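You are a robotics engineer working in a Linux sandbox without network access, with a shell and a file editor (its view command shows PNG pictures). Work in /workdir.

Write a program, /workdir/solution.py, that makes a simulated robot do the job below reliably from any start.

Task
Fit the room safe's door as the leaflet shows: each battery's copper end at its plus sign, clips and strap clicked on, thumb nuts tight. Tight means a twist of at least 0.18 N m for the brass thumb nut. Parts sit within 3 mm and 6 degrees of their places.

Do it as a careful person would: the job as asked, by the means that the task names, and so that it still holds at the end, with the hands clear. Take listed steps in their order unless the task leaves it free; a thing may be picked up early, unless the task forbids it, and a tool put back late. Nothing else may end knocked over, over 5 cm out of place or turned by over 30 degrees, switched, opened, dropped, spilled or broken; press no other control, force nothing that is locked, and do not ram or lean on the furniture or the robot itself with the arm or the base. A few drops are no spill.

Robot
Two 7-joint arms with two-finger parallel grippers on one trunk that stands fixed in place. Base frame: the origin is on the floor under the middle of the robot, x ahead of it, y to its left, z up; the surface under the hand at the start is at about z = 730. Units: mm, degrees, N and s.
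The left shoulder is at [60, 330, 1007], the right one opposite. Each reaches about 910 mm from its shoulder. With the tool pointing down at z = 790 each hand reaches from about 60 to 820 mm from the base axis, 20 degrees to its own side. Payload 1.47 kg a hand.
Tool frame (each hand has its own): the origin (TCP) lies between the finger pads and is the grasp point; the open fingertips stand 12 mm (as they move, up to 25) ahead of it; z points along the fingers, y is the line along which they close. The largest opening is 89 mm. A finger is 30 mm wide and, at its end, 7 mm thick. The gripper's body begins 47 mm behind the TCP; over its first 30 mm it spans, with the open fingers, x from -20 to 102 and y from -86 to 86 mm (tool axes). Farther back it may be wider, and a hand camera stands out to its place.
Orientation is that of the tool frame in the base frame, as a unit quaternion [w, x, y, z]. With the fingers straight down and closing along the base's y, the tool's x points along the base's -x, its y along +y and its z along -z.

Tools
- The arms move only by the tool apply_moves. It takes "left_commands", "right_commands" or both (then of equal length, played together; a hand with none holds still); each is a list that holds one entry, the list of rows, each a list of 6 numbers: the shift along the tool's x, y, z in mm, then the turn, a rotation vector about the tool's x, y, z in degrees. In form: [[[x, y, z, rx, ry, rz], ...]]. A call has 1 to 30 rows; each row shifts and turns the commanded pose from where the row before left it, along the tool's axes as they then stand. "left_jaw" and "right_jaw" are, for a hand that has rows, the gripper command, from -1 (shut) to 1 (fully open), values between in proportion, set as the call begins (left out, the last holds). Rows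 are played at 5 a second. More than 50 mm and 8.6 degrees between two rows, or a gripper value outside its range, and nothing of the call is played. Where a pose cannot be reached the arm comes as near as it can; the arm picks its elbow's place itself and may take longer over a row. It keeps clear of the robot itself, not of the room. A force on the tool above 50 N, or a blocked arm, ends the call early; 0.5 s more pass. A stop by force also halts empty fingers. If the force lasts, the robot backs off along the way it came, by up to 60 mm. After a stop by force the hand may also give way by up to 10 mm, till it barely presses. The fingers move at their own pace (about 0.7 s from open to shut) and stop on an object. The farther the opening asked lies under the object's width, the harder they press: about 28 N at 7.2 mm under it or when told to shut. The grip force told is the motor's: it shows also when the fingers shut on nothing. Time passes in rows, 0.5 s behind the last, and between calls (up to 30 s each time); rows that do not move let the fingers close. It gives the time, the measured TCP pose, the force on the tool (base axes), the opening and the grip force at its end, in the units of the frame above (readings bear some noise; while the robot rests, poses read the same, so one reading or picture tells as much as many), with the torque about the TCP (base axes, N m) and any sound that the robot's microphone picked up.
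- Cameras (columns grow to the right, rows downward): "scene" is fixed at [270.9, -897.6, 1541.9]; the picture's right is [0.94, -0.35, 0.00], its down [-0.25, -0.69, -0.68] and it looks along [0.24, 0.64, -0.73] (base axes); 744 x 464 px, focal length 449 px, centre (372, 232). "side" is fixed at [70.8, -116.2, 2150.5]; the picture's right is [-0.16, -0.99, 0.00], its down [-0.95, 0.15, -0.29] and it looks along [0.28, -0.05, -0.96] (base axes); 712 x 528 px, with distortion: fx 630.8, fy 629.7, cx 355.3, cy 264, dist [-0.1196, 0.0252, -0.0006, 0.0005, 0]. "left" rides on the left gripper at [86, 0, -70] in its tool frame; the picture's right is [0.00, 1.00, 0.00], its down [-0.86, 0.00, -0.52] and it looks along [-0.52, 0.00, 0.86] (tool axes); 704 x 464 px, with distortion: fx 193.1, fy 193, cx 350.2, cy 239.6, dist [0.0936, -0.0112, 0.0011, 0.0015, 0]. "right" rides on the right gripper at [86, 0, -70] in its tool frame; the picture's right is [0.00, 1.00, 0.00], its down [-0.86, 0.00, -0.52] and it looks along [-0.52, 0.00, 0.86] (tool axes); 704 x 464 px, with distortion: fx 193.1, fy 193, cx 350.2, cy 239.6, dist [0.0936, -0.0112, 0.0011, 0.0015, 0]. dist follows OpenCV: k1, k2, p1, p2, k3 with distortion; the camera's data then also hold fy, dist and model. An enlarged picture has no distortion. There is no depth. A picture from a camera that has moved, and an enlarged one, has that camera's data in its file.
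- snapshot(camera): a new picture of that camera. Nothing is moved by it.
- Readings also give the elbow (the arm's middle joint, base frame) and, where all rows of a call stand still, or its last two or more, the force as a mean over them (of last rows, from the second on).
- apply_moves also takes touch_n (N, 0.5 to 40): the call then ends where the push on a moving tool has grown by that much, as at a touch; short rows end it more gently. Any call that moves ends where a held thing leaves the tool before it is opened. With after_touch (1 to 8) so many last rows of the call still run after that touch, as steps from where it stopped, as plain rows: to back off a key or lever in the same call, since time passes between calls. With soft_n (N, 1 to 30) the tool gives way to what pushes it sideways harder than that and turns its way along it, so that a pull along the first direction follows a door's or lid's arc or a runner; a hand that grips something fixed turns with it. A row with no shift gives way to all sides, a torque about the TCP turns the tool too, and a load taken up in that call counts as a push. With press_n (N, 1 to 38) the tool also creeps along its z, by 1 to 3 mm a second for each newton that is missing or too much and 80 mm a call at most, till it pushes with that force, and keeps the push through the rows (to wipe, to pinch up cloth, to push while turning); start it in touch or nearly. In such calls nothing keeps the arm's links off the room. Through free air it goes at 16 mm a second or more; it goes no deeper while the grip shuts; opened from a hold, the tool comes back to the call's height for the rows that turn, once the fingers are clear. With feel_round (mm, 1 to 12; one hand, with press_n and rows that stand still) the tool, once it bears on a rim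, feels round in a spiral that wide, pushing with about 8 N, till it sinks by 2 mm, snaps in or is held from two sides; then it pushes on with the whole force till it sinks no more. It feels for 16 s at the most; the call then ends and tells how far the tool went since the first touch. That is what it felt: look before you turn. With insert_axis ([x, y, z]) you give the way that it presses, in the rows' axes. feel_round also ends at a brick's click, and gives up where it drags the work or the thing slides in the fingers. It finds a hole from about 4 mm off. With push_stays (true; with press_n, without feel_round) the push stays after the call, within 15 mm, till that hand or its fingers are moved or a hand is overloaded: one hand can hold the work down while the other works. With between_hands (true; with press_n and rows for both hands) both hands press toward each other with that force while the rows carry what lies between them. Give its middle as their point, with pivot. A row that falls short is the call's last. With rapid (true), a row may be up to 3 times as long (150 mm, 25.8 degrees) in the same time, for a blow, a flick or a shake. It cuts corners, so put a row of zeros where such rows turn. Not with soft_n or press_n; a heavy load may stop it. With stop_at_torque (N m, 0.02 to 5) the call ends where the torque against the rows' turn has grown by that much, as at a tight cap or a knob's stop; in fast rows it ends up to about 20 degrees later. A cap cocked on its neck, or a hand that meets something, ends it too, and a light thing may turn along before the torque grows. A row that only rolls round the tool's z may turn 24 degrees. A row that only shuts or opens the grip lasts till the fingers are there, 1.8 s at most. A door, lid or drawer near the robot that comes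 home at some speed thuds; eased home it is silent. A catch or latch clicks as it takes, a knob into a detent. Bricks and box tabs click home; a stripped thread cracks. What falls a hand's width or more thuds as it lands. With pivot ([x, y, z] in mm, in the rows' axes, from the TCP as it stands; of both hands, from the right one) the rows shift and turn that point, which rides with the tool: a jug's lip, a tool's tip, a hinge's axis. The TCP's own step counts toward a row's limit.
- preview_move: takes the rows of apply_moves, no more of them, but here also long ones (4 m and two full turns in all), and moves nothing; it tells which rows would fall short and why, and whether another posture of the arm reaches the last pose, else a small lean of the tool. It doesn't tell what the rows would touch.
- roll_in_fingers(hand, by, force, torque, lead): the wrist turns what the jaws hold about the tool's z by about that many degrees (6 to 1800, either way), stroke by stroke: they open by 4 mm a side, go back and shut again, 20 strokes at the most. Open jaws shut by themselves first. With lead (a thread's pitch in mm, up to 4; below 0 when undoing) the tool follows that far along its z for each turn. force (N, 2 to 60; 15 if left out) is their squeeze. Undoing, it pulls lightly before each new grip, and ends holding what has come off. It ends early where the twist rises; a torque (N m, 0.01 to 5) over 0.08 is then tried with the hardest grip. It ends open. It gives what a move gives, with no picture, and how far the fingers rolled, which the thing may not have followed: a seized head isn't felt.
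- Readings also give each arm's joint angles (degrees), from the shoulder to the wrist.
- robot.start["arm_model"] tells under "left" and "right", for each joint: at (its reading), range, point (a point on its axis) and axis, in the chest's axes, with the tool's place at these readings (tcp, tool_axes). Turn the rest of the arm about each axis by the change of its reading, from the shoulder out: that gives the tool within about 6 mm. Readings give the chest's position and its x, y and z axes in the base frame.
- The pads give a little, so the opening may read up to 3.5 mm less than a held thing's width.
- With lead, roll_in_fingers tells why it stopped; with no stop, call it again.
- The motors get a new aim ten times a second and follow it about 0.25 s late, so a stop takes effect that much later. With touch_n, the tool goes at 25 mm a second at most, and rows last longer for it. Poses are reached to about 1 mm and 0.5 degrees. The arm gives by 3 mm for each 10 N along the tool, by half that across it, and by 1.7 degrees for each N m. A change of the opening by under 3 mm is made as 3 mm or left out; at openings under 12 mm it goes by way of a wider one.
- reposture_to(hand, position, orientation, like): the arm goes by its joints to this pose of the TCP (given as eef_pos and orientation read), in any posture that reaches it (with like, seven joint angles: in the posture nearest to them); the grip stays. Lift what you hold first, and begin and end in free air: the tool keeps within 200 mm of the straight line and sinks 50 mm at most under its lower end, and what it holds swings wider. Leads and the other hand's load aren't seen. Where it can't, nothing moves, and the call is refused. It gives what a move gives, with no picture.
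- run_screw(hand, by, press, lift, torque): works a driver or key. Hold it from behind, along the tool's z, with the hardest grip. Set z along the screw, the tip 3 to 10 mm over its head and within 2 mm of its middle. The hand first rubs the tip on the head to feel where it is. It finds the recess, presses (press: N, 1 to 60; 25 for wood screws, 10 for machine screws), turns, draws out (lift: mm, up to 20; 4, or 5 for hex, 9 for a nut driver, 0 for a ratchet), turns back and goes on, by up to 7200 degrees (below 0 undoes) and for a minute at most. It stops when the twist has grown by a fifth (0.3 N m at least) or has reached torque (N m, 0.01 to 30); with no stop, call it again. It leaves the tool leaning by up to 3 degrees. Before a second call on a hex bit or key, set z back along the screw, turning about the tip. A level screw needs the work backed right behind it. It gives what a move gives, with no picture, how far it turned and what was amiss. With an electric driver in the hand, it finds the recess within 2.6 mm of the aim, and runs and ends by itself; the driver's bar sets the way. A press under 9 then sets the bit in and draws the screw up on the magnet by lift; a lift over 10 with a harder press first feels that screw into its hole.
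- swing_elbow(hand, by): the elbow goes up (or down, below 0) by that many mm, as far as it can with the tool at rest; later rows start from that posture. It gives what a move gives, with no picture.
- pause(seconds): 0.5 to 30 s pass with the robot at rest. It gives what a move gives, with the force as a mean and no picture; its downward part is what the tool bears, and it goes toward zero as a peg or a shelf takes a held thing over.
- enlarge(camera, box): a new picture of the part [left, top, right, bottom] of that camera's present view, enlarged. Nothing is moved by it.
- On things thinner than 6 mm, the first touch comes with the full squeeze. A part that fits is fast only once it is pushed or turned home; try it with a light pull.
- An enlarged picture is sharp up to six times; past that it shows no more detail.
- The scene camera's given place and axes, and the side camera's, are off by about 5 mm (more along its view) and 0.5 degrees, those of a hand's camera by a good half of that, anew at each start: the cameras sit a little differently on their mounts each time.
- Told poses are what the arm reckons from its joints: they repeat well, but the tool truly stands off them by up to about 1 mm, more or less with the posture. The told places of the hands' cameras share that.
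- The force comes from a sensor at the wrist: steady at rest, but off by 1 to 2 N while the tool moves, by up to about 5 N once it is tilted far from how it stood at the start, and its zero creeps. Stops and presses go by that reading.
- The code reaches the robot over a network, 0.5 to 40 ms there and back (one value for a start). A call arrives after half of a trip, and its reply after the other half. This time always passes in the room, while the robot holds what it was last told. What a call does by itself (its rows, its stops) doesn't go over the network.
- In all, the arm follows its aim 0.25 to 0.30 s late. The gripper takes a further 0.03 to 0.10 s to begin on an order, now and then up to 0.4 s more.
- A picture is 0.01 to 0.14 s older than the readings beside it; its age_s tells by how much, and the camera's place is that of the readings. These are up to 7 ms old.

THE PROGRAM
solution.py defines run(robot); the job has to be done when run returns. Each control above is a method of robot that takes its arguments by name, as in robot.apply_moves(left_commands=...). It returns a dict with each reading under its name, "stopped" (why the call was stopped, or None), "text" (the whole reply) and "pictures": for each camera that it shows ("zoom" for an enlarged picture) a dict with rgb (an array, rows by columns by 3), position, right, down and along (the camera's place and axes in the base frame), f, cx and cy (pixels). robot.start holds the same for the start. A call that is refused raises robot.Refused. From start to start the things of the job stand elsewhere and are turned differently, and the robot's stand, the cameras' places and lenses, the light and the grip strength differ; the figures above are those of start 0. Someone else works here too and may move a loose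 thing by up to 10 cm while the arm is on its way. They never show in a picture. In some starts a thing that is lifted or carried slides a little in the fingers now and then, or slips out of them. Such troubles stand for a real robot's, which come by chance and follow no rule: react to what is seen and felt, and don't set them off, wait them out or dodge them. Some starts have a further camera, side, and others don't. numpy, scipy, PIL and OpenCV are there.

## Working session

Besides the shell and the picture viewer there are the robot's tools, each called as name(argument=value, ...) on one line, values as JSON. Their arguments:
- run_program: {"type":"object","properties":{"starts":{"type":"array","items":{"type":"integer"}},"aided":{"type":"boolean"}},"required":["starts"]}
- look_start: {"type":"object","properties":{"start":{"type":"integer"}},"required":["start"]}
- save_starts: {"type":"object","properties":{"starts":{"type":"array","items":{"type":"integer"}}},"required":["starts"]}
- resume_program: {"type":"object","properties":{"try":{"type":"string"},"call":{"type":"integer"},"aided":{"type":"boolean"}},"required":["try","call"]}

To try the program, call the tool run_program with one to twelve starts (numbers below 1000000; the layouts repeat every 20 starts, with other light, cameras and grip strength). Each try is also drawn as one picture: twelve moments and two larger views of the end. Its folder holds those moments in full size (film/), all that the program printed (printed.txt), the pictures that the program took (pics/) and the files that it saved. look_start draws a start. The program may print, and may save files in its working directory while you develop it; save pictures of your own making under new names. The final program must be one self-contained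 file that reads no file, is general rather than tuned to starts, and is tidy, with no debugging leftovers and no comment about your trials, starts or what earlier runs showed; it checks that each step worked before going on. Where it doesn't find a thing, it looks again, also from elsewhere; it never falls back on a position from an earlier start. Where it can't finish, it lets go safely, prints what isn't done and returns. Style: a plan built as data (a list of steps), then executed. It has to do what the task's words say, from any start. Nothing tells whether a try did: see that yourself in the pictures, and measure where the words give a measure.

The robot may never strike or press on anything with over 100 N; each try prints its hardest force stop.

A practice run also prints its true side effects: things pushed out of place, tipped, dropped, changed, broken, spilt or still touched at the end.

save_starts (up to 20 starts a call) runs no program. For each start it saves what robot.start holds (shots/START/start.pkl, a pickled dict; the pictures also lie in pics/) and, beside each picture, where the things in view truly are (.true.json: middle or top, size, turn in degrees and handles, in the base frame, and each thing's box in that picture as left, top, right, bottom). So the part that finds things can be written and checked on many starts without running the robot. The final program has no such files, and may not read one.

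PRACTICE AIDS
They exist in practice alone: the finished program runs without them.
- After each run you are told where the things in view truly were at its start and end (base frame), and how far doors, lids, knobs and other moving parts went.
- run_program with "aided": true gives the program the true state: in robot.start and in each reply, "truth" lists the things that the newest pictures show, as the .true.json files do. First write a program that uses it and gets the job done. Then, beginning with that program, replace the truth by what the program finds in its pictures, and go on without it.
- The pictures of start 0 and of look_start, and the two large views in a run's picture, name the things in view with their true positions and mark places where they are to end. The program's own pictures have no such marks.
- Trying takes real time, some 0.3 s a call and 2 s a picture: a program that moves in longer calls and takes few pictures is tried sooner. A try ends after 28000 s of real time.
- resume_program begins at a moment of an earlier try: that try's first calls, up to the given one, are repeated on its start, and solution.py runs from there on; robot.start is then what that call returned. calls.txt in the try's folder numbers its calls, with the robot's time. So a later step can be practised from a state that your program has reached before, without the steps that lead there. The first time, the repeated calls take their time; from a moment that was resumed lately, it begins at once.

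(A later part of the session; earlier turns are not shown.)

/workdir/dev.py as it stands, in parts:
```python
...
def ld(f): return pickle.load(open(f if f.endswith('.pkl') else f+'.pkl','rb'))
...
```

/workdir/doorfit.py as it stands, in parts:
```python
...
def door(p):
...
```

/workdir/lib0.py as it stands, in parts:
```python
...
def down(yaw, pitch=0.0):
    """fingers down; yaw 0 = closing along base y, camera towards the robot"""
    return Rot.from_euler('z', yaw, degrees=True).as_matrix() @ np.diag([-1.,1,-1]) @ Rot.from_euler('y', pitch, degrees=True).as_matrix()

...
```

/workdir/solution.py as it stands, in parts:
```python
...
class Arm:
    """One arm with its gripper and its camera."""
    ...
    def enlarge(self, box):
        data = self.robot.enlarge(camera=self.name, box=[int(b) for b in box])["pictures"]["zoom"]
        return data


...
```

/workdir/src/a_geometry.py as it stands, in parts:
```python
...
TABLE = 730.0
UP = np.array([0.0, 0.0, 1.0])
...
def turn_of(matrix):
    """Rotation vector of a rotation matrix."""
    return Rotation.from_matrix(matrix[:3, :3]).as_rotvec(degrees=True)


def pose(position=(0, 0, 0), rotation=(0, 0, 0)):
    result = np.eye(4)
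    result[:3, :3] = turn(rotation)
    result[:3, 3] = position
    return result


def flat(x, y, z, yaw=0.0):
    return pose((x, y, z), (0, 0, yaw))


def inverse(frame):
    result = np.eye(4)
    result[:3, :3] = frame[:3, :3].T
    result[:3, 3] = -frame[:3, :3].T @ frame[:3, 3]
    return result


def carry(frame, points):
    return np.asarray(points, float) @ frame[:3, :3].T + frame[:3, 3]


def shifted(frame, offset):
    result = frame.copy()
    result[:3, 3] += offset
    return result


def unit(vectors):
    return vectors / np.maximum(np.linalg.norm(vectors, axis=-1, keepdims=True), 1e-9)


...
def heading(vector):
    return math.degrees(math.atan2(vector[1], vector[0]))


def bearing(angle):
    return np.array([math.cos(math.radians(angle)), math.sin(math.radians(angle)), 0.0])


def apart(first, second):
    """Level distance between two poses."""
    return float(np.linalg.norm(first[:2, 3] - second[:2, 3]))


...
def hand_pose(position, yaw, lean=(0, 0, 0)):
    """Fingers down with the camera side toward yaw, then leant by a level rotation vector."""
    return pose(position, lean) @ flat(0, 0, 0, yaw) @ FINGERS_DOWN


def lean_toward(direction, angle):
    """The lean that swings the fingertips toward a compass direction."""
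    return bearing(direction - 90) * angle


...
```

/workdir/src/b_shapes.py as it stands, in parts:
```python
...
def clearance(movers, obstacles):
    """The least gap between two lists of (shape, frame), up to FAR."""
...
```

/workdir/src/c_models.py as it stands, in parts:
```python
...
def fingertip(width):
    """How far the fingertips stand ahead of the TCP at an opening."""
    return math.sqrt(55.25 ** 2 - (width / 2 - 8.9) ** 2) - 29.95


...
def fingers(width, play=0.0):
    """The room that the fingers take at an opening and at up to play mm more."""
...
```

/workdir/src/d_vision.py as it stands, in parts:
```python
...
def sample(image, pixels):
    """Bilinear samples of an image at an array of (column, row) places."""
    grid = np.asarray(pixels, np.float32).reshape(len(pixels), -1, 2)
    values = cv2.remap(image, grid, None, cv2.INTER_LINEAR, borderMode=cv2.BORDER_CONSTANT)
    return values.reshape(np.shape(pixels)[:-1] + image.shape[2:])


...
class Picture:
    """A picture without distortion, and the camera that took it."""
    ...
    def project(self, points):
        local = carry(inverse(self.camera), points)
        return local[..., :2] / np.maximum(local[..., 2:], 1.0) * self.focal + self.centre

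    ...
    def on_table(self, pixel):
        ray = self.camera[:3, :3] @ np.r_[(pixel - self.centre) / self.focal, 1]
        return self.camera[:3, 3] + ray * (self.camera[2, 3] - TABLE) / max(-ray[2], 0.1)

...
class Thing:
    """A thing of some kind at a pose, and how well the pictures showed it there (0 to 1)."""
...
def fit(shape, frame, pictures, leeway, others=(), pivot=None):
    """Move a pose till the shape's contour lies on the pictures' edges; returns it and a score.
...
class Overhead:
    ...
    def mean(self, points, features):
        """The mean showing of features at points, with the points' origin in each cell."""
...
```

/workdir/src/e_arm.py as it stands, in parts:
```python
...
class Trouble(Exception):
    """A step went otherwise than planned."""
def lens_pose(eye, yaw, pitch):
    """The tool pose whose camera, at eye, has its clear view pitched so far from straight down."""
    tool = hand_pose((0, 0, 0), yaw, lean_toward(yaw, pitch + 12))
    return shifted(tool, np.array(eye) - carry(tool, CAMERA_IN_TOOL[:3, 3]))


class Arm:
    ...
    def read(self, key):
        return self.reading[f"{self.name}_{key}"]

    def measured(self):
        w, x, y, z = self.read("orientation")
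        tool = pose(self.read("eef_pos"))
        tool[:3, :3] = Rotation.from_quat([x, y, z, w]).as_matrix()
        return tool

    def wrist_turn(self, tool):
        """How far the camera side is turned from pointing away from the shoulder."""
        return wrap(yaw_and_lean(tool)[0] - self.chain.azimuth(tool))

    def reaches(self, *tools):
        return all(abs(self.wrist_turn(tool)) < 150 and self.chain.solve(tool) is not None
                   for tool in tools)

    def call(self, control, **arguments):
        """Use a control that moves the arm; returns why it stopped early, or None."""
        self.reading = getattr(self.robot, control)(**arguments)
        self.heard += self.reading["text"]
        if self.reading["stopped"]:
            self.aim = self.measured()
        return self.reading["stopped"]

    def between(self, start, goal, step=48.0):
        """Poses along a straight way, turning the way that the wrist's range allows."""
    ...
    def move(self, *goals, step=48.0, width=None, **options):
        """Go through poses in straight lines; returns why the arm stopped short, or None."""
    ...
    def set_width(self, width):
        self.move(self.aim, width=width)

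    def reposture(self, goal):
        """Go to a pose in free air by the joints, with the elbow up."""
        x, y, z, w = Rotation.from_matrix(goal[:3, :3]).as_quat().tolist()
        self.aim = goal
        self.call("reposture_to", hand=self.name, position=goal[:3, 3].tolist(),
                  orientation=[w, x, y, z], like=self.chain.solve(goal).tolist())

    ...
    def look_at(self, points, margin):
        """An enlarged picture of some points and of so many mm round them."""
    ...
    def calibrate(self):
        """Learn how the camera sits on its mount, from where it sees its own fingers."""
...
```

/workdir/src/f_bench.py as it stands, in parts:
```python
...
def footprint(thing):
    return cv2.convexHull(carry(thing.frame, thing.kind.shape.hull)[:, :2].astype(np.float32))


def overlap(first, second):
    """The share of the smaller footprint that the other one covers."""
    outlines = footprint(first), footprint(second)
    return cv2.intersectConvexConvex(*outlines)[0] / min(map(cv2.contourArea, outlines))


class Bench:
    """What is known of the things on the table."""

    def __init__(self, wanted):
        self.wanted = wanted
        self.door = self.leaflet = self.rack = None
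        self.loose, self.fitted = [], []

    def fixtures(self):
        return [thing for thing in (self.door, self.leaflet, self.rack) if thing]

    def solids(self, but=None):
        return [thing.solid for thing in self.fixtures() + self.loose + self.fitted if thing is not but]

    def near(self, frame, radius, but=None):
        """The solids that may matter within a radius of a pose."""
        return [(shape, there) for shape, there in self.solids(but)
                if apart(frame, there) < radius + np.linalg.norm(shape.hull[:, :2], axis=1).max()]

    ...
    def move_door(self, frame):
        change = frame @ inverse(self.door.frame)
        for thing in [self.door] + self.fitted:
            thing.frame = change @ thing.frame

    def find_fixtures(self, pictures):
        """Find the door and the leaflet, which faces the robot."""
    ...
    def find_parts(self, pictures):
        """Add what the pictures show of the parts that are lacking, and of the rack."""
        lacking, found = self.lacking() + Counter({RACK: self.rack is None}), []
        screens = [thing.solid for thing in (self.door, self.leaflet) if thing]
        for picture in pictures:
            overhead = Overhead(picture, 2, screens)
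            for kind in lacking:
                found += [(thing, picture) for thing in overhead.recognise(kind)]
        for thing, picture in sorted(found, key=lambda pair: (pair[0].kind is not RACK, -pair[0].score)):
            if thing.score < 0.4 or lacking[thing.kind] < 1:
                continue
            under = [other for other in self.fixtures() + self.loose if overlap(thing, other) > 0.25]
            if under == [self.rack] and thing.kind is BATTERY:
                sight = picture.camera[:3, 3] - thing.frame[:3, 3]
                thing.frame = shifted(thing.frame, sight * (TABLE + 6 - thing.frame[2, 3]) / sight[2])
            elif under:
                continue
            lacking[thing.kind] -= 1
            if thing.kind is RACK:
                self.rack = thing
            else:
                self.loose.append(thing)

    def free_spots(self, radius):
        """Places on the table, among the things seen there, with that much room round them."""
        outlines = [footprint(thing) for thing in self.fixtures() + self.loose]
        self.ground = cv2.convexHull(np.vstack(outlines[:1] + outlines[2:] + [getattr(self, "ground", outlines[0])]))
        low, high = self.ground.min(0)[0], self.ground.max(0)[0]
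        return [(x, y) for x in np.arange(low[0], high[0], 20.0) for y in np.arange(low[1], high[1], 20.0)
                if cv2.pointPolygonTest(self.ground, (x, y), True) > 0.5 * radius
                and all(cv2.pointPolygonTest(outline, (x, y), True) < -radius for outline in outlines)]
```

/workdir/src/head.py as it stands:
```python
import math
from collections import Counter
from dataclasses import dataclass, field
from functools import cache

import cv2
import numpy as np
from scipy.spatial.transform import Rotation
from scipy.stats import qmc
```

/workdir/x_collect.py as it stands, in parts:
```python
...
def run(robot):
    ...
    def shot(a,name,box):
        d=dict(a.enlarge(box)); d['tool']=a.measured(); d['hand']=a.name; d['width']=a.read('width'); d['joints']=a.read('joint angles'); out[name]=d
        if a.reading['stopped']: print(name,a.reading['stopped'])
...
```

View /workdir/tmp/m.png

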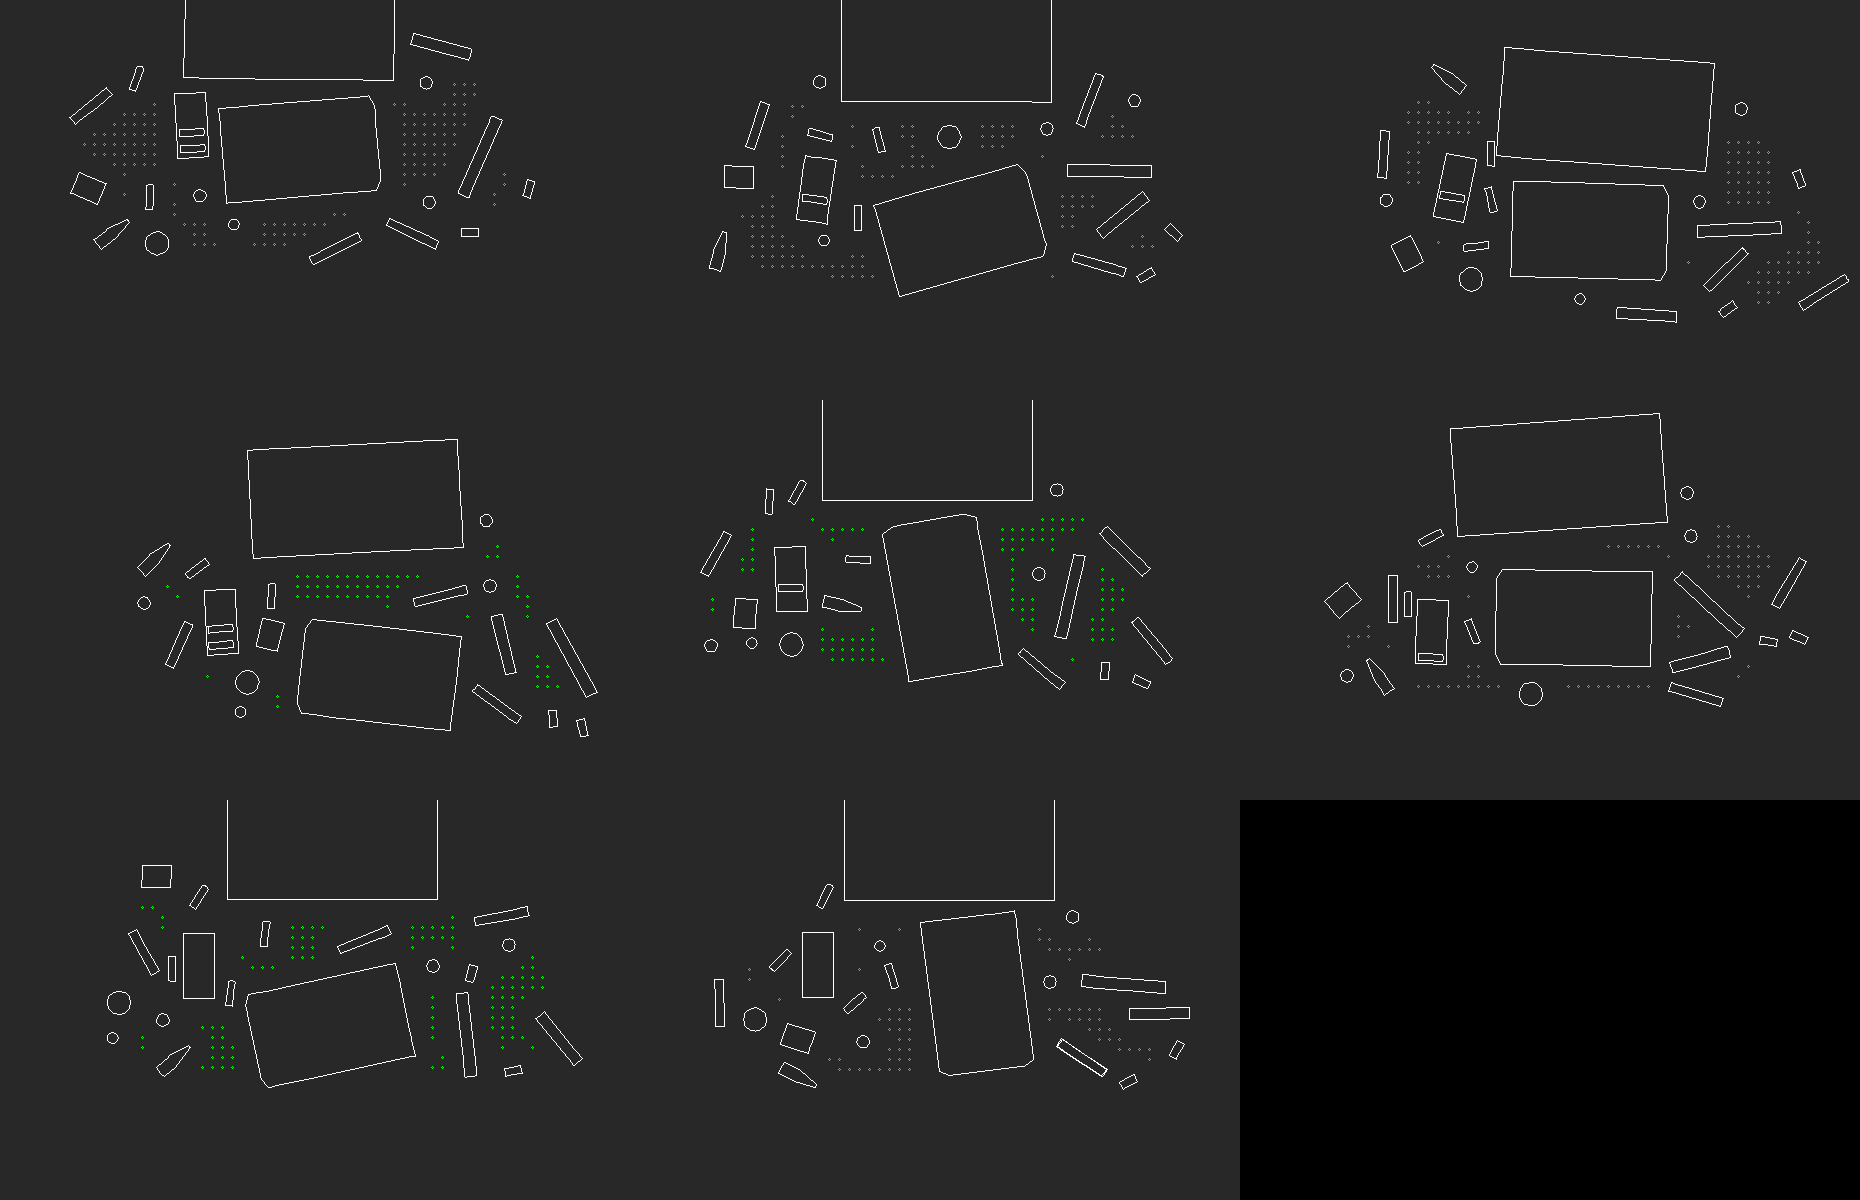

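```bash
cd /workdir && python - <<'EOF'
s=open('/workdir/src/f_bench.py').read()
a=s.index('def overlap'); b=s.index('class Bench')
s=s[:a]+'''def overlap(first, second):
    """Whether the core of either thing lies in the other's footprint."""
    def enters(thing, outline):
        rim = carry(thing.frame, thing.kind.shape.hull)[::5, :2]
        core = 0.6 * rim + 0.4 * rim.mean(0)
        return np.mean([cv2.pointPolygonTest(outline, p, False) > 0 for p in core.tolist()]) > 0.2

    return enters(first, footprint(second)) or enters(second, footprint(first))


'''+s[b:]
s=s.replace("if overlap(thing, other) > 0.25]","if overlap(thing, other)]")
s=s.replace('''        self.loose, self.fitted = [], []
''','''        self.loose, self.fitted = [], []
        self.ground = np.zeros((0, 1, 2), np.float32)
''')
s=s.replace('''                self.loose.append(thing)

''','''                self.loose.append(thing)
            self.ground = cv2.convexHull(np.vstack([self.ground, footprint(thing)]))

''')
s=s.replace('''        self.ground = cv2.convexHull(np.vstack(outlines[:1] + outlines[2:] + [getattr(self, "ground", outlines[0])]))
''','')
s=s.replace("True) > 0.5 * radius","True) > 0.2 * radius")
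open('/workdir/src/f_bench.py','w').write(s)
EOF
cat > src/g_holds.py <<'EOF'


# ---------------------------------------------------------------- choosing holds and ways

CRUISE = 60.0  # The hand and its load travel this high over the table.
RELEASE = 4.5  # The fingers open by this much to let go.


@dataclass(eq=False)
class Hold:
    """A way to hold a part: the tool's pose in the part's frame, and the opening."""
    tool: np.ndarray
    width: float
    cost: float


@cache
def holds(kind, lean=0):
    """All holds of a kind, with the tool leant by so much about the line on which it closes."""
    found = []
    for rank, grip in enumerate(kind.grips):
        yaws = range(0, 360, 30) if grip.across is None else (grip.across - 90, grip.across + 90)
        for (level, height), yaw in product(enumerate(grip.tips), yaws):
            tool = hand_pose((0, 0, 0), yaw, lean_toward(yaw, lean))
            touch = carry(tool, (-8 * np.sign(lean), 0, fingertip(grip.width)))
            goal = np.array([*grip.at, height + 5 * abs(math.sin(math.radians(lean)))])
            found.append(Hold(shifted(tool, goal - touch), grip.width, 6 * rank + 3 * level + abs(lean) / 2))
    return found


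def alike(kind, frame):
    """The poses in which a thing looks as it does in this one."""
    period = kind.period or 30
    return [frame @ flat(0, 0, 0, turns * period) for turns in range(round(360 / period))]


def raised(frame, height):
    return shifted(frame, UP * height)


class Planner:
    """Chooses how to hold parts and which ways to go, clear of what is on the table."""

    def __init__(self, bench):
        self.bench = bench

    def has_room(self, arm, tool, width, play, gap, but=None):
        """Whether an arm can bring its fingers to a pose, opened by play beyond a width."""
        return (abs(arm.wrist_turn(tool)) < 140
                and clearance([(fingers(width, play), tool)], self.bench.near(tool, 80, but)) > gap
                and self.clears_leaflet(tool, width + play, 6)
                and arm.reaches(tool, raised(tool, CRUISE)))

    def clears_leaflet(self, tool, width, gap, load=()):
        leaflet = [self.bench.leaflet.solid]
        return (clearance([(HAND_BODY, tool)], leaflet) > gap + 4
                and clearance([(fingers(round(width)), tool), *load], leaflet) > gap - 4)

    def play_to_take(self, arm, part, hold, frame=None):
        """How far beyond the part's width the fingers can open to take it; 0 if they can't."""
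        tool = (part.frame if frame is None else frame) @ hold.tool
        for play, gap in ((14, 2.5), (9, 1.0), (5, 0.7)):
            if self.has_room(arm, tool, hold.width, play, gap, part):
                return play
        return 0

    def direct(self, arm, part, seat, frame=None):
        """The best hold that takes a part from where it lies to its seat: (hold, seat), or None."""
        frame = part.frame if frame is None else frame
        options = []
        for hold, there in product(holds(part.kind), alike(part.kind, seat)):
            first, last = arm.wrist_turn(frame @ hold.tool), arm.wrist_turn(there @ hold.tool)
            inward = (there @ hold.tool)[:3, 0] @ unit(self.bench.door.frame[:3, 3] - there[:3, 3])
            options.append((hold.cost + (abs(first) + abs(last) + abs(last - first)) / 120 - inward, hold, there))
        play, best = cache(lambda hold: self.play_to_take(arm, part, hold, frame)), None
        for cost, hold, there in sorted(options, key=lambda option: option[0]):
            if best and cost > best[0]:
                break
            if play(hold) and self.has_room(arm, there @ hold.tool, hold.width, RELEASE, 0.3, part):
                cost += (14 - play(hold)) / 3
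                best = best if best and best[0] < cost else (cost, hold, there)
        return best and best[1:]

    def ferry(self, arms, fitter, part, seat):
        """A way to bring a part where the fitting arm can take it: (arm, hold, pose), or None."""
        options = [(hold.cost + abs(arm.wrist_turn(part.frame @ hold.tool)) / 60 + 2 * (arm is not fitter), arm, hold)
                   for arm in arms for lean in (0, 12, -12, 22, -22, 32, -32) for hold in holds(part.kind, lean)]
        takes = ((arm, hold) for _, arm, hold in sorted(options, key=lambda option: option[0])
                 if self.play_to_take(arm, part, hold))
        for arm, hold in islice(takes, 6):
            for frame in islice(self.places(arm, part, hold.tool, hold.width, fitter), 25):
                if self.direct(fitter, part, seat, frame):
                    return arm, hold, frame
        return None

    def places(self, arm, part, tool, width, fitter):
        """Free places for a held part, near ones first. The tool's pose is given in its frame."""
        size = np.linalg.norm(part.kind.shape.hull[:, :2], axis=1).max()
        options = []
        for (x, y), swing in product(self.bench.free_spots(min(size + 15, 35)), range(-135, 181, 45)):
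            frame = flat(x, y, TABLE, heading(part.frame[:3, 0]) + swing)
            stretch = np.linalg.norm(frame[:2, 3] - fitter.chain.shoulder[:2])
            options.append((apart(frame, part.frame) + 3 * max(stretch - 600, 0) + abs(swing) / 2, frame))
        for _, frame in sorted(options, key=lambda option: option[0]):
            if (clearance([(part.kind.shape, frame)], self.bench.near(frame, size + FAR, part)) > 14
                    and self.has_room(arm, frame @ tool, width, 14, 4, part)):
                yield frame

    def cruising(self, arm, tool):
        """A pose, raised if need be till the fingers and their load clear everything low."""
        points = [carry(tool, fingers(20).hull)]
        if arm.load:
            points.append(carry(tool @ arm.held, arm.load.kind.shape.hull))
        return raised(tool, max(0.0, TABLE + CRUISE - np.vstack(points)[:, 2].min()))

    def route(self, arm, goal):
        """Poses that lead to a goal: up, across (round the leaflet if need be) and down."""
        first, last = self.cruising(arm, arm.aim), self.cruising(arm, goal)
        away, width = -self.bench.leaflet.frame[:3, 0], arm.read("width")

        def is_free(tool, gap):
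            load = [(arm.load.kind.shape, tool @ arm.held)] if arm.load else []
            return self.clears_leaflet(tool, width, gap, load) and arm.reaches(tool)

        for gap in (15, 5):
            for out, back in sorted(product((0, 70, 150, 260), repeat=2), key=sum):
                way = [first, shifted(first, away * out), shifted(last, away * back), last]
                legs = [tool for a, b in zip(way, way[1:]) for tool in arm.between(a, b, 25)]
                if all(is_free(tool, gap) for tool in legs if min(apart(tool, first), apart(tool, last)) > 0.01
                       or not (np.allclose(tool, first) or np.allclose(tool, last))):
                    way = [arm.aim, *way, goal]
                    return [b for a, b in zip(way, way[1:]) if not np.allclose(a, b, atol=1e-3)] or [goal]
        raise Trouble("there is no free way")
EOF
cat > src/h_work.py <<'EOF'


# ---------------------------------------------------------------- the work

@dataclass(frozen=True)
class Step:
    """One part to fit."""
    kind: Kind
    seat: tuple  # x, y, z and yaw in the door's frame. With no yaw, the plus sign tells it.
    lead: float  # So far over its seat the part may first meet something.
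    finish: str = "rest"
    drop: float = 0.0  # So far over its seat the fingers have to let go.


SURVEY = (("left", (570, 150), 19), ("left", (450, 150), 0), ("right", (570, -600), 19),
          ("right", (450, -600), 0), ("right", (450, -230), 0), ("right", (570, -230), 19))


def note(*words):
    pass


class Fitter:
    """Carries out the steps, with the right hand; the left one only brings parts into its reach."""

    def __init__(self, robot, plan):
        self.arms = {name: Arm(robot, name) for name in ("left", "right")}
        self.arm = self.arms["right"]
        self.bench = Bench(Counter(step.kind for step in plan))
        self.planner = Planner(self.bench)
        self.plus = {}

    # Looking

    def survey(self):
        pictures, last = [], None
        for name, (x, y), pitch in SURVEY:
            arm, tool = self.arms[name], lens_pose((x, y, 1190), 0, pitch)
            if arm is not last:
                if last:
                    last.go(last.berth)
                arm.reposture(tool)
                arm.calibrate()
                arm.set_width(89)
            else:
                arm.go(tool)
            pictures.append(arm.look())
            last = arm
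        self.bench.find_fixtures(pictures)
        self.bench.find_parts(pictures)
        note("survey", [(t.kind.name, t.frame[:2, 3].round(), round(t.score, 2)) for t in self.bench.fixtures() + self.bench.loose])

    def see_door(self, picture, leeway=(2, 2, 1.5, 0.3, 0.3, 0.6), load=()):
        """Fit the door to a near picture, most exactly where the camera looks."""
        bench = self.bench
        pivot = bench.door.frame.copy()
        pivot[:3, 3] = picture.on_table(np.array(picture.rgb.shape[1::-1]) / 2)
        others = [thing.solid for thing in bench.fitted] + [bench.leaflet.solid, *load]
        frame, score = fit(DOOR.shape, bench.door.frame, [picture], leeway, others, pivot)
        note("  door", round(score, 2), (inverse(bench.door.frame) @ frame)[:3, 3].round(2), turn_of(inverse(bench.door.frame) @ frame).round(2), frame[2, 3].round(2))
        if score < 0.35:
            raise Trouble("the door isn't where it was")
        bench.move_door(frame)

    def read_plus_signs(self):
        """Look at the door from near, and see at which end of each slot the yellow plus is."""
        arm, bench = self.arm, self.bench
        target = bench.door.frame @ flat(-90, 0, 90)
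        for yaw in sorted(range(0, 360, 30), key=lambda yaw: abs(arm.wrist_turn(hand_pose(target[:3, 3], yaw)))):
            tool = hand_pose(target[:3, 3] - bearing(yaw) * 60 + UP * 25, yaw)
            if self.planner.has_room(arm, tool, 20, 0, 5):
                break
        arm.go(*self.planner.route(arm, tool))
        picture = arm.look_at(carry(bench.door.frame, [(-145, -50, 5), (-145, 50, 5), (-30, 50, 5), (-30, -50, 5)]), 10)
        self.see_door(picture, (6, 6, 2, 0.3, 0.3, 1.5))
        for y in (-33, -11, 11, 33):
            yellow = []
            for side in (1, -1):
                patch = [(-110 + side * x, y + dy, 7.4) for x in np.arange(13, 20, 0.4) for dy in np.arange(-2.6, 2.7, 0.4)]
                colours = np.log(sample(picture.rgb, picture.project(carry(bench.door.frame, patch))) + 8.0)
                yellow.append(np.percentile(colours[:, 0] - colours[:, 2], 90))
            note("  plus", y, np.round(yellow, 2))
            self.plus[y] = 0 if yellow[0] > yellow[1] else 180

    def see_part(self, arm, part):
        """Look at a part on the table from near, and note exactly where it lies."""
        picture = arm.look_at(carry(part.frame, part.kind.shape.hull[::5]), 22)
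        others = self.bench.near(part.frame, 120, part)
        leeway = (6, 6, 0.8, 0.3, 0.3, min(7, part.kind.period / 2))
        start = part.frame
        if part.kind.rough is not part.kind.shape:
            part.frame, _ = fit(part.kind.rough, part.frame, [picture], (6, 6, 0.8, 0.3, 0.3, 0), others)
            leeway = (1, 1, 0.8, 0.3, 0.3, part.kind.period / 2)
        part.frame, part.score = fit(part.kind.shape, part.frame, [picture], leeway, others)
        note("  see", part.kind.name, round(part.score, 2), (inverse(start) @ part.frame)[:3, 3].round(1), turn_of(inverse(start) @ part.frame).round(1))
        record("see", picture, part.kind, part.frame)
        if part.score < 0.4:
            raise Trouble(f"the {part.kind.name} isn't where it was")
        part.frame = flat(*part.frame[:3, 3], heading(part.frame[:3, 0]))

    def see_load(self, arm, picture):
        """Note how the part sits in the fingers now."""
        shape, frame = arm.load.kind.shape, picture.tool @ arm.held
        pads = picture.tool @ pose((0, 0, fingertip(arm.read("width")) - 4))
        steady = fit(shape, frame, [picture], (0.5, 0.5, 0.5, 0.5, 0.5, 0.7), pivot=pads)
        slid = fit(shape, frame, [picture], (7, 1, 7, 2, 14, 3), pivot=pads)
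        frame, score = slid if slid[1] > steady[1] + 0.05 else steady
        change = inverse(picture.tool @ arm.held) @ frame
        note("  load", round(steady[1], 2), round(slid[1], 2), change[:3, 3].round(2), turn_of(change).round(2), arm.read("width"))
        record("load", picture, arm.load.kind, frame)
        if score < 0.35:
            raise Trouble(f"the {arm.load.kind.name} has slipped")
        arm.held = inverse(picture.tool) @ frame

    # Handling

    def make_way(self, arm):
        """Park the other arm."""
        for other in self.arms.values():
            if other is not arm and not np.allclose(other.aim, other.berth, atol=5):
                high = self.planner.cruising(other, other.aim)
                high[2, 3] = max(high[2, 3], other.berth[2, 3] - 60)
                other.go(high, other.berth)

    def travel(self, arm, goal, **options):
        self.make_way(arm)
        if np.allclose(arm.aim, arm.berth, atol=5):
            high = goal.copy()
            high[2, 3] = arm.berth[2, 3] - 60
            if arm.reaches(high):
                arm.go(*self.planner.route(arm, high), **options)
        arm.go(*self.planner.route(arm, goal), **options)

    def take(self, arm, part, hold):
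        play = self.planner.play_to_take(arm, part, hold)
        self.travel(arm, raised(part.frame @ hold.tool, CRUISE - 10), width=hold.width + play)
        self.see_part(arm, part)
        tool = part.frame @ hold.tool
        if arm.move(raised(tool, 28)) or arm.move(tool, step=5, touch_n=6):
            arm.move(raised(tool, CRUISE))
            raise Trouble(f"the fingers met something on their way to the {part.kind.name}")
        arm.set_width(hold.width - 10)
        note("  grip", hold.width, play, arm.read("width"), arm.read("grip_force"), arm.read("contact_force"), arm.read("joint angles"))
        if not -4.5 < arm.read("width") - hold.width < 2:
            arm.set_width(hold.width + play)
            arm.move(raised(tool, CRUISE))
            raise Trouble(f"the fingers didn't close on the {part.kind.name}")
        picture = arm.look_at(carry(part.frame, part.kind.shape.hull[::5]), 8)
        pads = picture.tool @ pose((0, 0, fingertip(hold.width)))
        pads = flat(*pads[:3, 3], heading(picture.tool[:3, 1]) + 90)
        frame, score = fit(part.kind.shape, part.frame, [picture], (2, 3, 0.8, 0.5, 0.5, min(4, part.kind.period)), pivot=pads)
        arm.load, arm.held = part, inverse(picture.tool) @ frame
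        change = inverse(hold.tool @ arm.held)
        note("  held", round(score, 2), "vs plan", (hold.tool @ arm.held)[:3, 3].round(2), turn_of(hold.tool @ arm.held).round(1), "moved", (inverse(pads) @ frame)[:3, 3].round(2) - (inverse(pads) @ part.frame)[:3, 3].round(2))
        record("held", picture, part.kind, frame)
        self.bench.loose.remove(part)

    def let_go(self, arm, play):
        """Open the fingers and lift them clear; gives the part, as it was last held."""
        part, arm.load = arm.load, None
        part.frame = arm.measured() @ arm.held
        arm.set_width(arm.read("width") + 1.5 + play)
        arm.go(raised(arm.aim, CRUISE - 10), step=25)
        return part

    def set_down(self, arm, frame):
        tool = frame @ inverse(arm.held)
        self.travel(arm, raised(tool, 8))
        arm.move(raised(tool, -3), step=2, touch_n=3)
        part = self.let_go(arm, 10)
        part.frame = frame
        self.bench.loose.append(part)

    def seat_of(self, step, turned=np.eye(4)):
        x, y, z, yaw = step.seat
        return self.bench.door.frame @ flat(x, y, z, self.plus[y] if yaw is None else yaw)

    def line_up(self, seat, height):
        """Bring the load exactly over a seat, given in the door's frame, by pictures of both."""
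        arm, bench = self.arm, self.bench
        for _ in range(5):
            goal = raised(bench.door.frame @ seat, height)
            hull = arm.load.kind.shape.hull[::5]
            picture = arm.look_at(carry(arm.measured() @ arm.held, hull), 25)
            self.see_load(arm, picture)
            self.see_door(picture, load=[(arm.load.kind.shape, picture.tool @ arm.held)])
            record("door", picture, DOOR, bench.door.frame)
            goal, now = raised(bench.door.frame @ seat, height), picture.tool @ arm.held
            miss = np.linalg.norm((carry(goal, hull) - carry(now, hull))[:, :2], axis=1).max()
            note("  line", round(miss, 2), (inverse(goal) @ now)[:3, 3].round(2), turn_of(inverse(goal) @ now).round(2))
            arm.go(goal @ inverse(now) @ arm.aim) if miss > 0.3 else None
            if miss <= 0.3:
                return now[2, 3] - goal[2, 3] + height
        return height

    def insert(self, step, seat):
        arm, bench = self.arm, self.bench
        height = step.lead + 3
        self.travel(arm, raised(bench.door.frame @ seat, height) @ inverse(arm.held))
        height = self.line_up(seat, height)
        arm.heard = ""
        stopped = arm.move(raised(arm.aim, -height + step.drop - (0 if step.drop else 4)), step=2.5, touch_n=10)
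        left = (inverse(bench.door.frame @ seat) @ arm.measured() @ arm.held)[:3, 3]
        note("  down", left.round(2), arm.read("contact_force"), stopped)
        if step.finish == "click":
            stopped = arm.move(raised(arm.aim, -14), step=2, touch_n=32)
            left = (inverse(bench.door.frame @ seat) @ arm.measured() @ arm.held)[:3, 3]
            note("  push", left.round(2), arm.read("contact_force"), stopped, arm.heard)
        if step.finish == "screw":
            for _ in range(3):
                r = arm.call("roll_in_fingers", hand=arm.name, by=1800, force=15, torque=0.28, lead=1.0)
                note("  roll", arm.reading["text"])
                arm.aim = arm.measured()
                if "torque" in arm.reading["text"].split("time")[0]:
                    break
        part = self.let_go(arm, RELEASE - 1.5)
        picture = arm.look_at(carry(bench.door.frame @ seat, step.kind.shape.hull[::5]), 25)
        self.see_door(picture, load=[(step.kind.shape, bench.door.frame @ seat)])
        part.frame, score = fit(step.kind.shape, bench.door.frame @ seat, [picture], (2, 2, 4, 3, 3, min(4, step.kind.period)), bench.solids())
        change = inverse(bench.door.frame @ seat) @ part.frame
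        note("  seated", round(score, 2), change[:3, 3].round(2), turn_of(change).round(1))
        record("seated", picture, part.kind, part.frame)
        bench.fitted.append(part)

    def carry_out(self, step):
        arm, bench = self.arm, self.bench
        seat = self.seat_of(step)
        parts = sorted((part for part in bench.loose if part.kind is step.kind), key=lambda part: apart(part.frame, seat))
        part = parts[0]
        choice = self.planner.direct(arm, part, raised(seat, step.drop))
        if not choice:
            other, hold, frame = self.planner.ferry(self.arms.values(), arm, part, raised(seat, step.drop))
            note(" ferry", other.name, hold.width, hold.cost, frame[:2, 3])
            self.take(other, part, hold)
            self.set_down(other, frame)
            choice = self.planner.direct(arm, part, raised(seat, step.drop))
        hold, seat = choice
        seat = inverse(bench.door.frame) @ raised(seat, -step.drop)
        self.take(arm, part, hold)
        self.insert(step, seat)


PLAN = [
    Step(BAR, (113.5, 48, 9, 0), 18.5),
    Step(BAR, (113.5, -48, 9, 0), 18.5),
    Step(CLIP, (123, 48, 15.4, 0), 12, "click"),
    Step(CLIP, (123, -48, 15.4, 0), 12, "click"),
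    Step(YOKE, (71.7, 0, 26.8, 0), 12.7),
    Step(BARREL, (-50, 70, 5, 0), 9),
    Step(MOTOR, (-8.8, 34, 5, 0), 5),
    Step(SMALL_GEAR, (20, -33, 7, 6), 18),
    Step(LARGE_GEAR, (20, 4, 7, 0), 18),
    Step(BOARD, (-34, -50, 11, 0), 7),
    *(Step(BATTERY, (-110, y, 7.4, None), 9.5, drop=4.2) for y in (33, 11, -11, -33)),
    Step(STRAP, (-110, 0, 10.8, 0), 11.5, "click", drop=2.6),
    Step(BRIDGE, (20, 0, 27, 0), 13.5),
    Step(NUT, (20, 72, 31, 0), 9.5, "screw"),
    Step(NUT, (20, -72, 31, 0), 9.5, "screw"),
]
EOF
sed -i 's/^from functools import cache/from functools import cache\nfrom itertools import islice, product/' src/head.py
cat > x_dev.py <<'EOF'
import pickle, traceback, time
LOG=[]; NPIC=[0]
def note(*w): print(*w)
def record(tag,picture,kind,frame):
    LOG.append(dict(tag=tag,n=picture.n,kind=kind.name,frame=frame.copy(),camera=picture.camera,width=picture.w))
    pickle.dump(LOG,open('log.pkl','wb'))
_look=Arm.look
def look(self,box=Arm.CLEAR_VIEW):
    data=self.robot.enlarge(camera=self.name, box=[int(side) for side in box])["pictures"]["zoom"]
    p=Picture(data, self.mount, [fingers(round(self.read("width")))]); NPIC[0]+=1; p.n=NPIC[0]; p.w=self.read('width')
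    d={k:v for k,v in data.items() if k!='rgb'}; d.update(mount=self.mount,width=p.w,hand=self.name,jpg=cv2.imencode('.png',data['rgb'])[1]); pickle.dump(d,open(f'p{p.n}.pkl','wb'))
    return p
Arm.look=look
def run(robot):
    np.set_printoptions(precision=2,suppress=True,linewidth=200)
    f=Fitter(robot,PLAN); f.survey(); f.read_plus_signs()
    for i,s in enumerate(PLAN):
        print('STEP',i,s.kind.name,f.arm.reading['time'],NPIC[0])
        try: f.carry_out(s)
        except Exception as e:
            traceback.print_exc(); print('FAILED',repr(e)); break
    print('\n'*1500)
EOF
cat > t7.py <<'EOF'
from dev import *
import time
KN={k.name:k for k in (DOOR,LEAFLET,RACK,BAR,CLIP,YOKE,BARREL,MOTOR,SMALL_GEAR,LARGE_GEAR,BOARD,BATTERY,STRAP,BRIDGE,NUT)}
class R: pass
def make(i,things):
    r=R(); r.start=ld(f'shots/{i}/start.pkl'); f=Fitter(r,PLAN); B=f.bench
    for n,F in things:
        t=Thing(KN[n],F)
        if n=='door': B.door=t
        elif n=='leaflet': B.leaflet=t
        else:
            if n=='battery rack': B.rack=t
            else: B.loose.append(t)
            B.ground=cv2.convexHull(np.vstack([B.ground,footprint(t)]))
    f.plus={33:0,11:180,-11:0,-33:180}; return f
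if __name__=='__main__':
  for i,things in ld('tmp/benches.pkl').items():
    f=make(i,things); B=f.bench; arm=f.arm; out=[]; t0=time.time()
    for a in f.arms.values(): a.aim=a.berth
    def goto(a,T):
        try: w=f.planner.route(a,T); a.aim=T; return '' if len(w)<=3 else '~'
        except Trouble: a.aim=T; return '!ROUTE'
    for s in PLAN:
        seat=f.seat_of(s); part=min((p for p in B.loose if p.kind is s.kind),key=lambda p:apart(p.frame,seat)); txt=s.kind.name.split()[-1]
        c=f.planner.direct(arm,part,raised(seat,s.drop))
        if not c:
            r=f.planner.ferry(f.arms.values(),arm,part,raised(seat,s.drop))
            if not r: out.append(txt+':NOFERRY'); B.loose.remove(part); continue
            txt+='[%s%.0f]'%(r[0].name[0],r[1].cost)+goto(r[0],part.frame@r[1].tool); part.frame=r[2]; txt+=goto(r[0],part.frame@r[1].tool); c=f.planner.direct(arm,part,raised(seat,s.drop))
        txt+=':%.0f/%d'%(c[0].cost,f.planner.play_to_take(arm,part,c[0]))+goto(arm,part.frame@c[0].tool); arm.load=part; arm.held=inverse(c[0].tool); txt+=goto(arm,c[1]@c[0].tool); arm.load=None
        out.append(txt); B.loose.remove(part); part.frame=raised(c[1],-s.drop); B.fitted.append(part)
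    print(i,'%.0fs'%(time.time()-t0),' '.join(out),flush=True)
EOF
python t3.py | cut -c1-110 | tail -3; python t7.py
```

```text
yaw worm motor [  0.    -0.01 -48.57] -45.0
15 1.9 18.1 door 0.66 leaf 0.82 rack 0.71 [] err [3.08 3.09 3.59] low [('locking bar', 0.49), ('small gear', 0
17 2.2 17.4 door 0.66 leaf 0.79 rack 0.70 [] err [2.25 2.65 3.51] low [('locking bar', 0.57), ('large gear', n
0 5s bar:0/14 bar:0/14 clip:0/14 clip:0/14 yoke:NOFERRY barrel:0/14 motor:0/14 gear:0/14 gear:0/14 board[l0]:0/14 battery[r0]:0/14 battery[r9]:0/5 battery:0/14 battery[l0]:0/14 strap[l0]:0/14 bridge:0/14 nut:0/14 nut:0/14~~
5 2s bar:0/14 bar:0/14~ clip:0/14 clip:0/14 yoke:0/14 barrel:0/14 motor:0/14 gear[r11]:0/14 gear:0/14 board:0/14 battery:0/14 battery:0/14 battery:0/9 battery:0/14 strap[l0]:0/14 bridge:0/14 nut:0/14 nut:0/14
7 6s bar:0/14 bar:0/14 clip:0/14 clip:0/14~ yoke[r6]:0/14 barrel:0/14 motor:NOFERRY gear:0/14 gear:0/14 board:0/14 battery:0/14 battery[r0]:0/14 battery[r38]:0/14 battery:0/9 strap:0/14~ bridge:0/14 nut:0/14 nut[r11]~:3/14~
11 95s bar:0/14 bar:0/14 clip:0/14 clip:0/14 yoke:0/14 barrel:0/14 motor:0/14 gear:0/14 gear:0/14 board:NOFERRY battery:0/14 battery[r0]:0/14 battery:0/9 battery:0/14 strap:0/14 bridge:0/14 nut:0/14 nut:NOFERRY
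13 3s bar:0/14 bar:0/14 clip:0/14 clip:0/14 yoke:0/14 barrel:0/14 motor:0/14 gear:0/14 gear:0/14 board:0/14 battery:0/14 battery[r22]:0/14 battery:0/14 battery[l0]:0/14 strap[l0]:0/14 bridge:0/14 nut:0/14 nut[r6]~:0/14
14 3s bar:0/14 bar:0/14 clip:0/14 clip:0/14 yoke:0/14 barrel:0/14 motor:0/14 gear:0/14 gear:0/14 board:0/14 battery:0/14 battery:0/9 battery:0/9 battery[r12]:0/14 strap:0/14 bridge:0/14 nut:0/14 nut[r11]~:0/14
15 5s bar:0/14 bar:0/14 clip:0/14 clip:0/14 yoke:0/14 barrel:0/14 motor:0/14 gear:0/14 gear:0/14 board[l11]:0/14 battery:0/14 battery:0/14 battery:0/14 battery[r12]:0/14 strap:0/14 bridge:0/14 nut:0/14 nut:0/14
17 12s bar:0/14 bar:0/14 clip:3/14 clip:NOFERRY yoke:0/14 barrel:0/14 motor[r0]:0/14 gear:0/14 gear:0/14 board:0/14 battery:0/14 battery:0/14 battery[r12]:0/14 battery:0/14 strap:0/14 bridge:0/14 nut:0/14 nut:0/14
```

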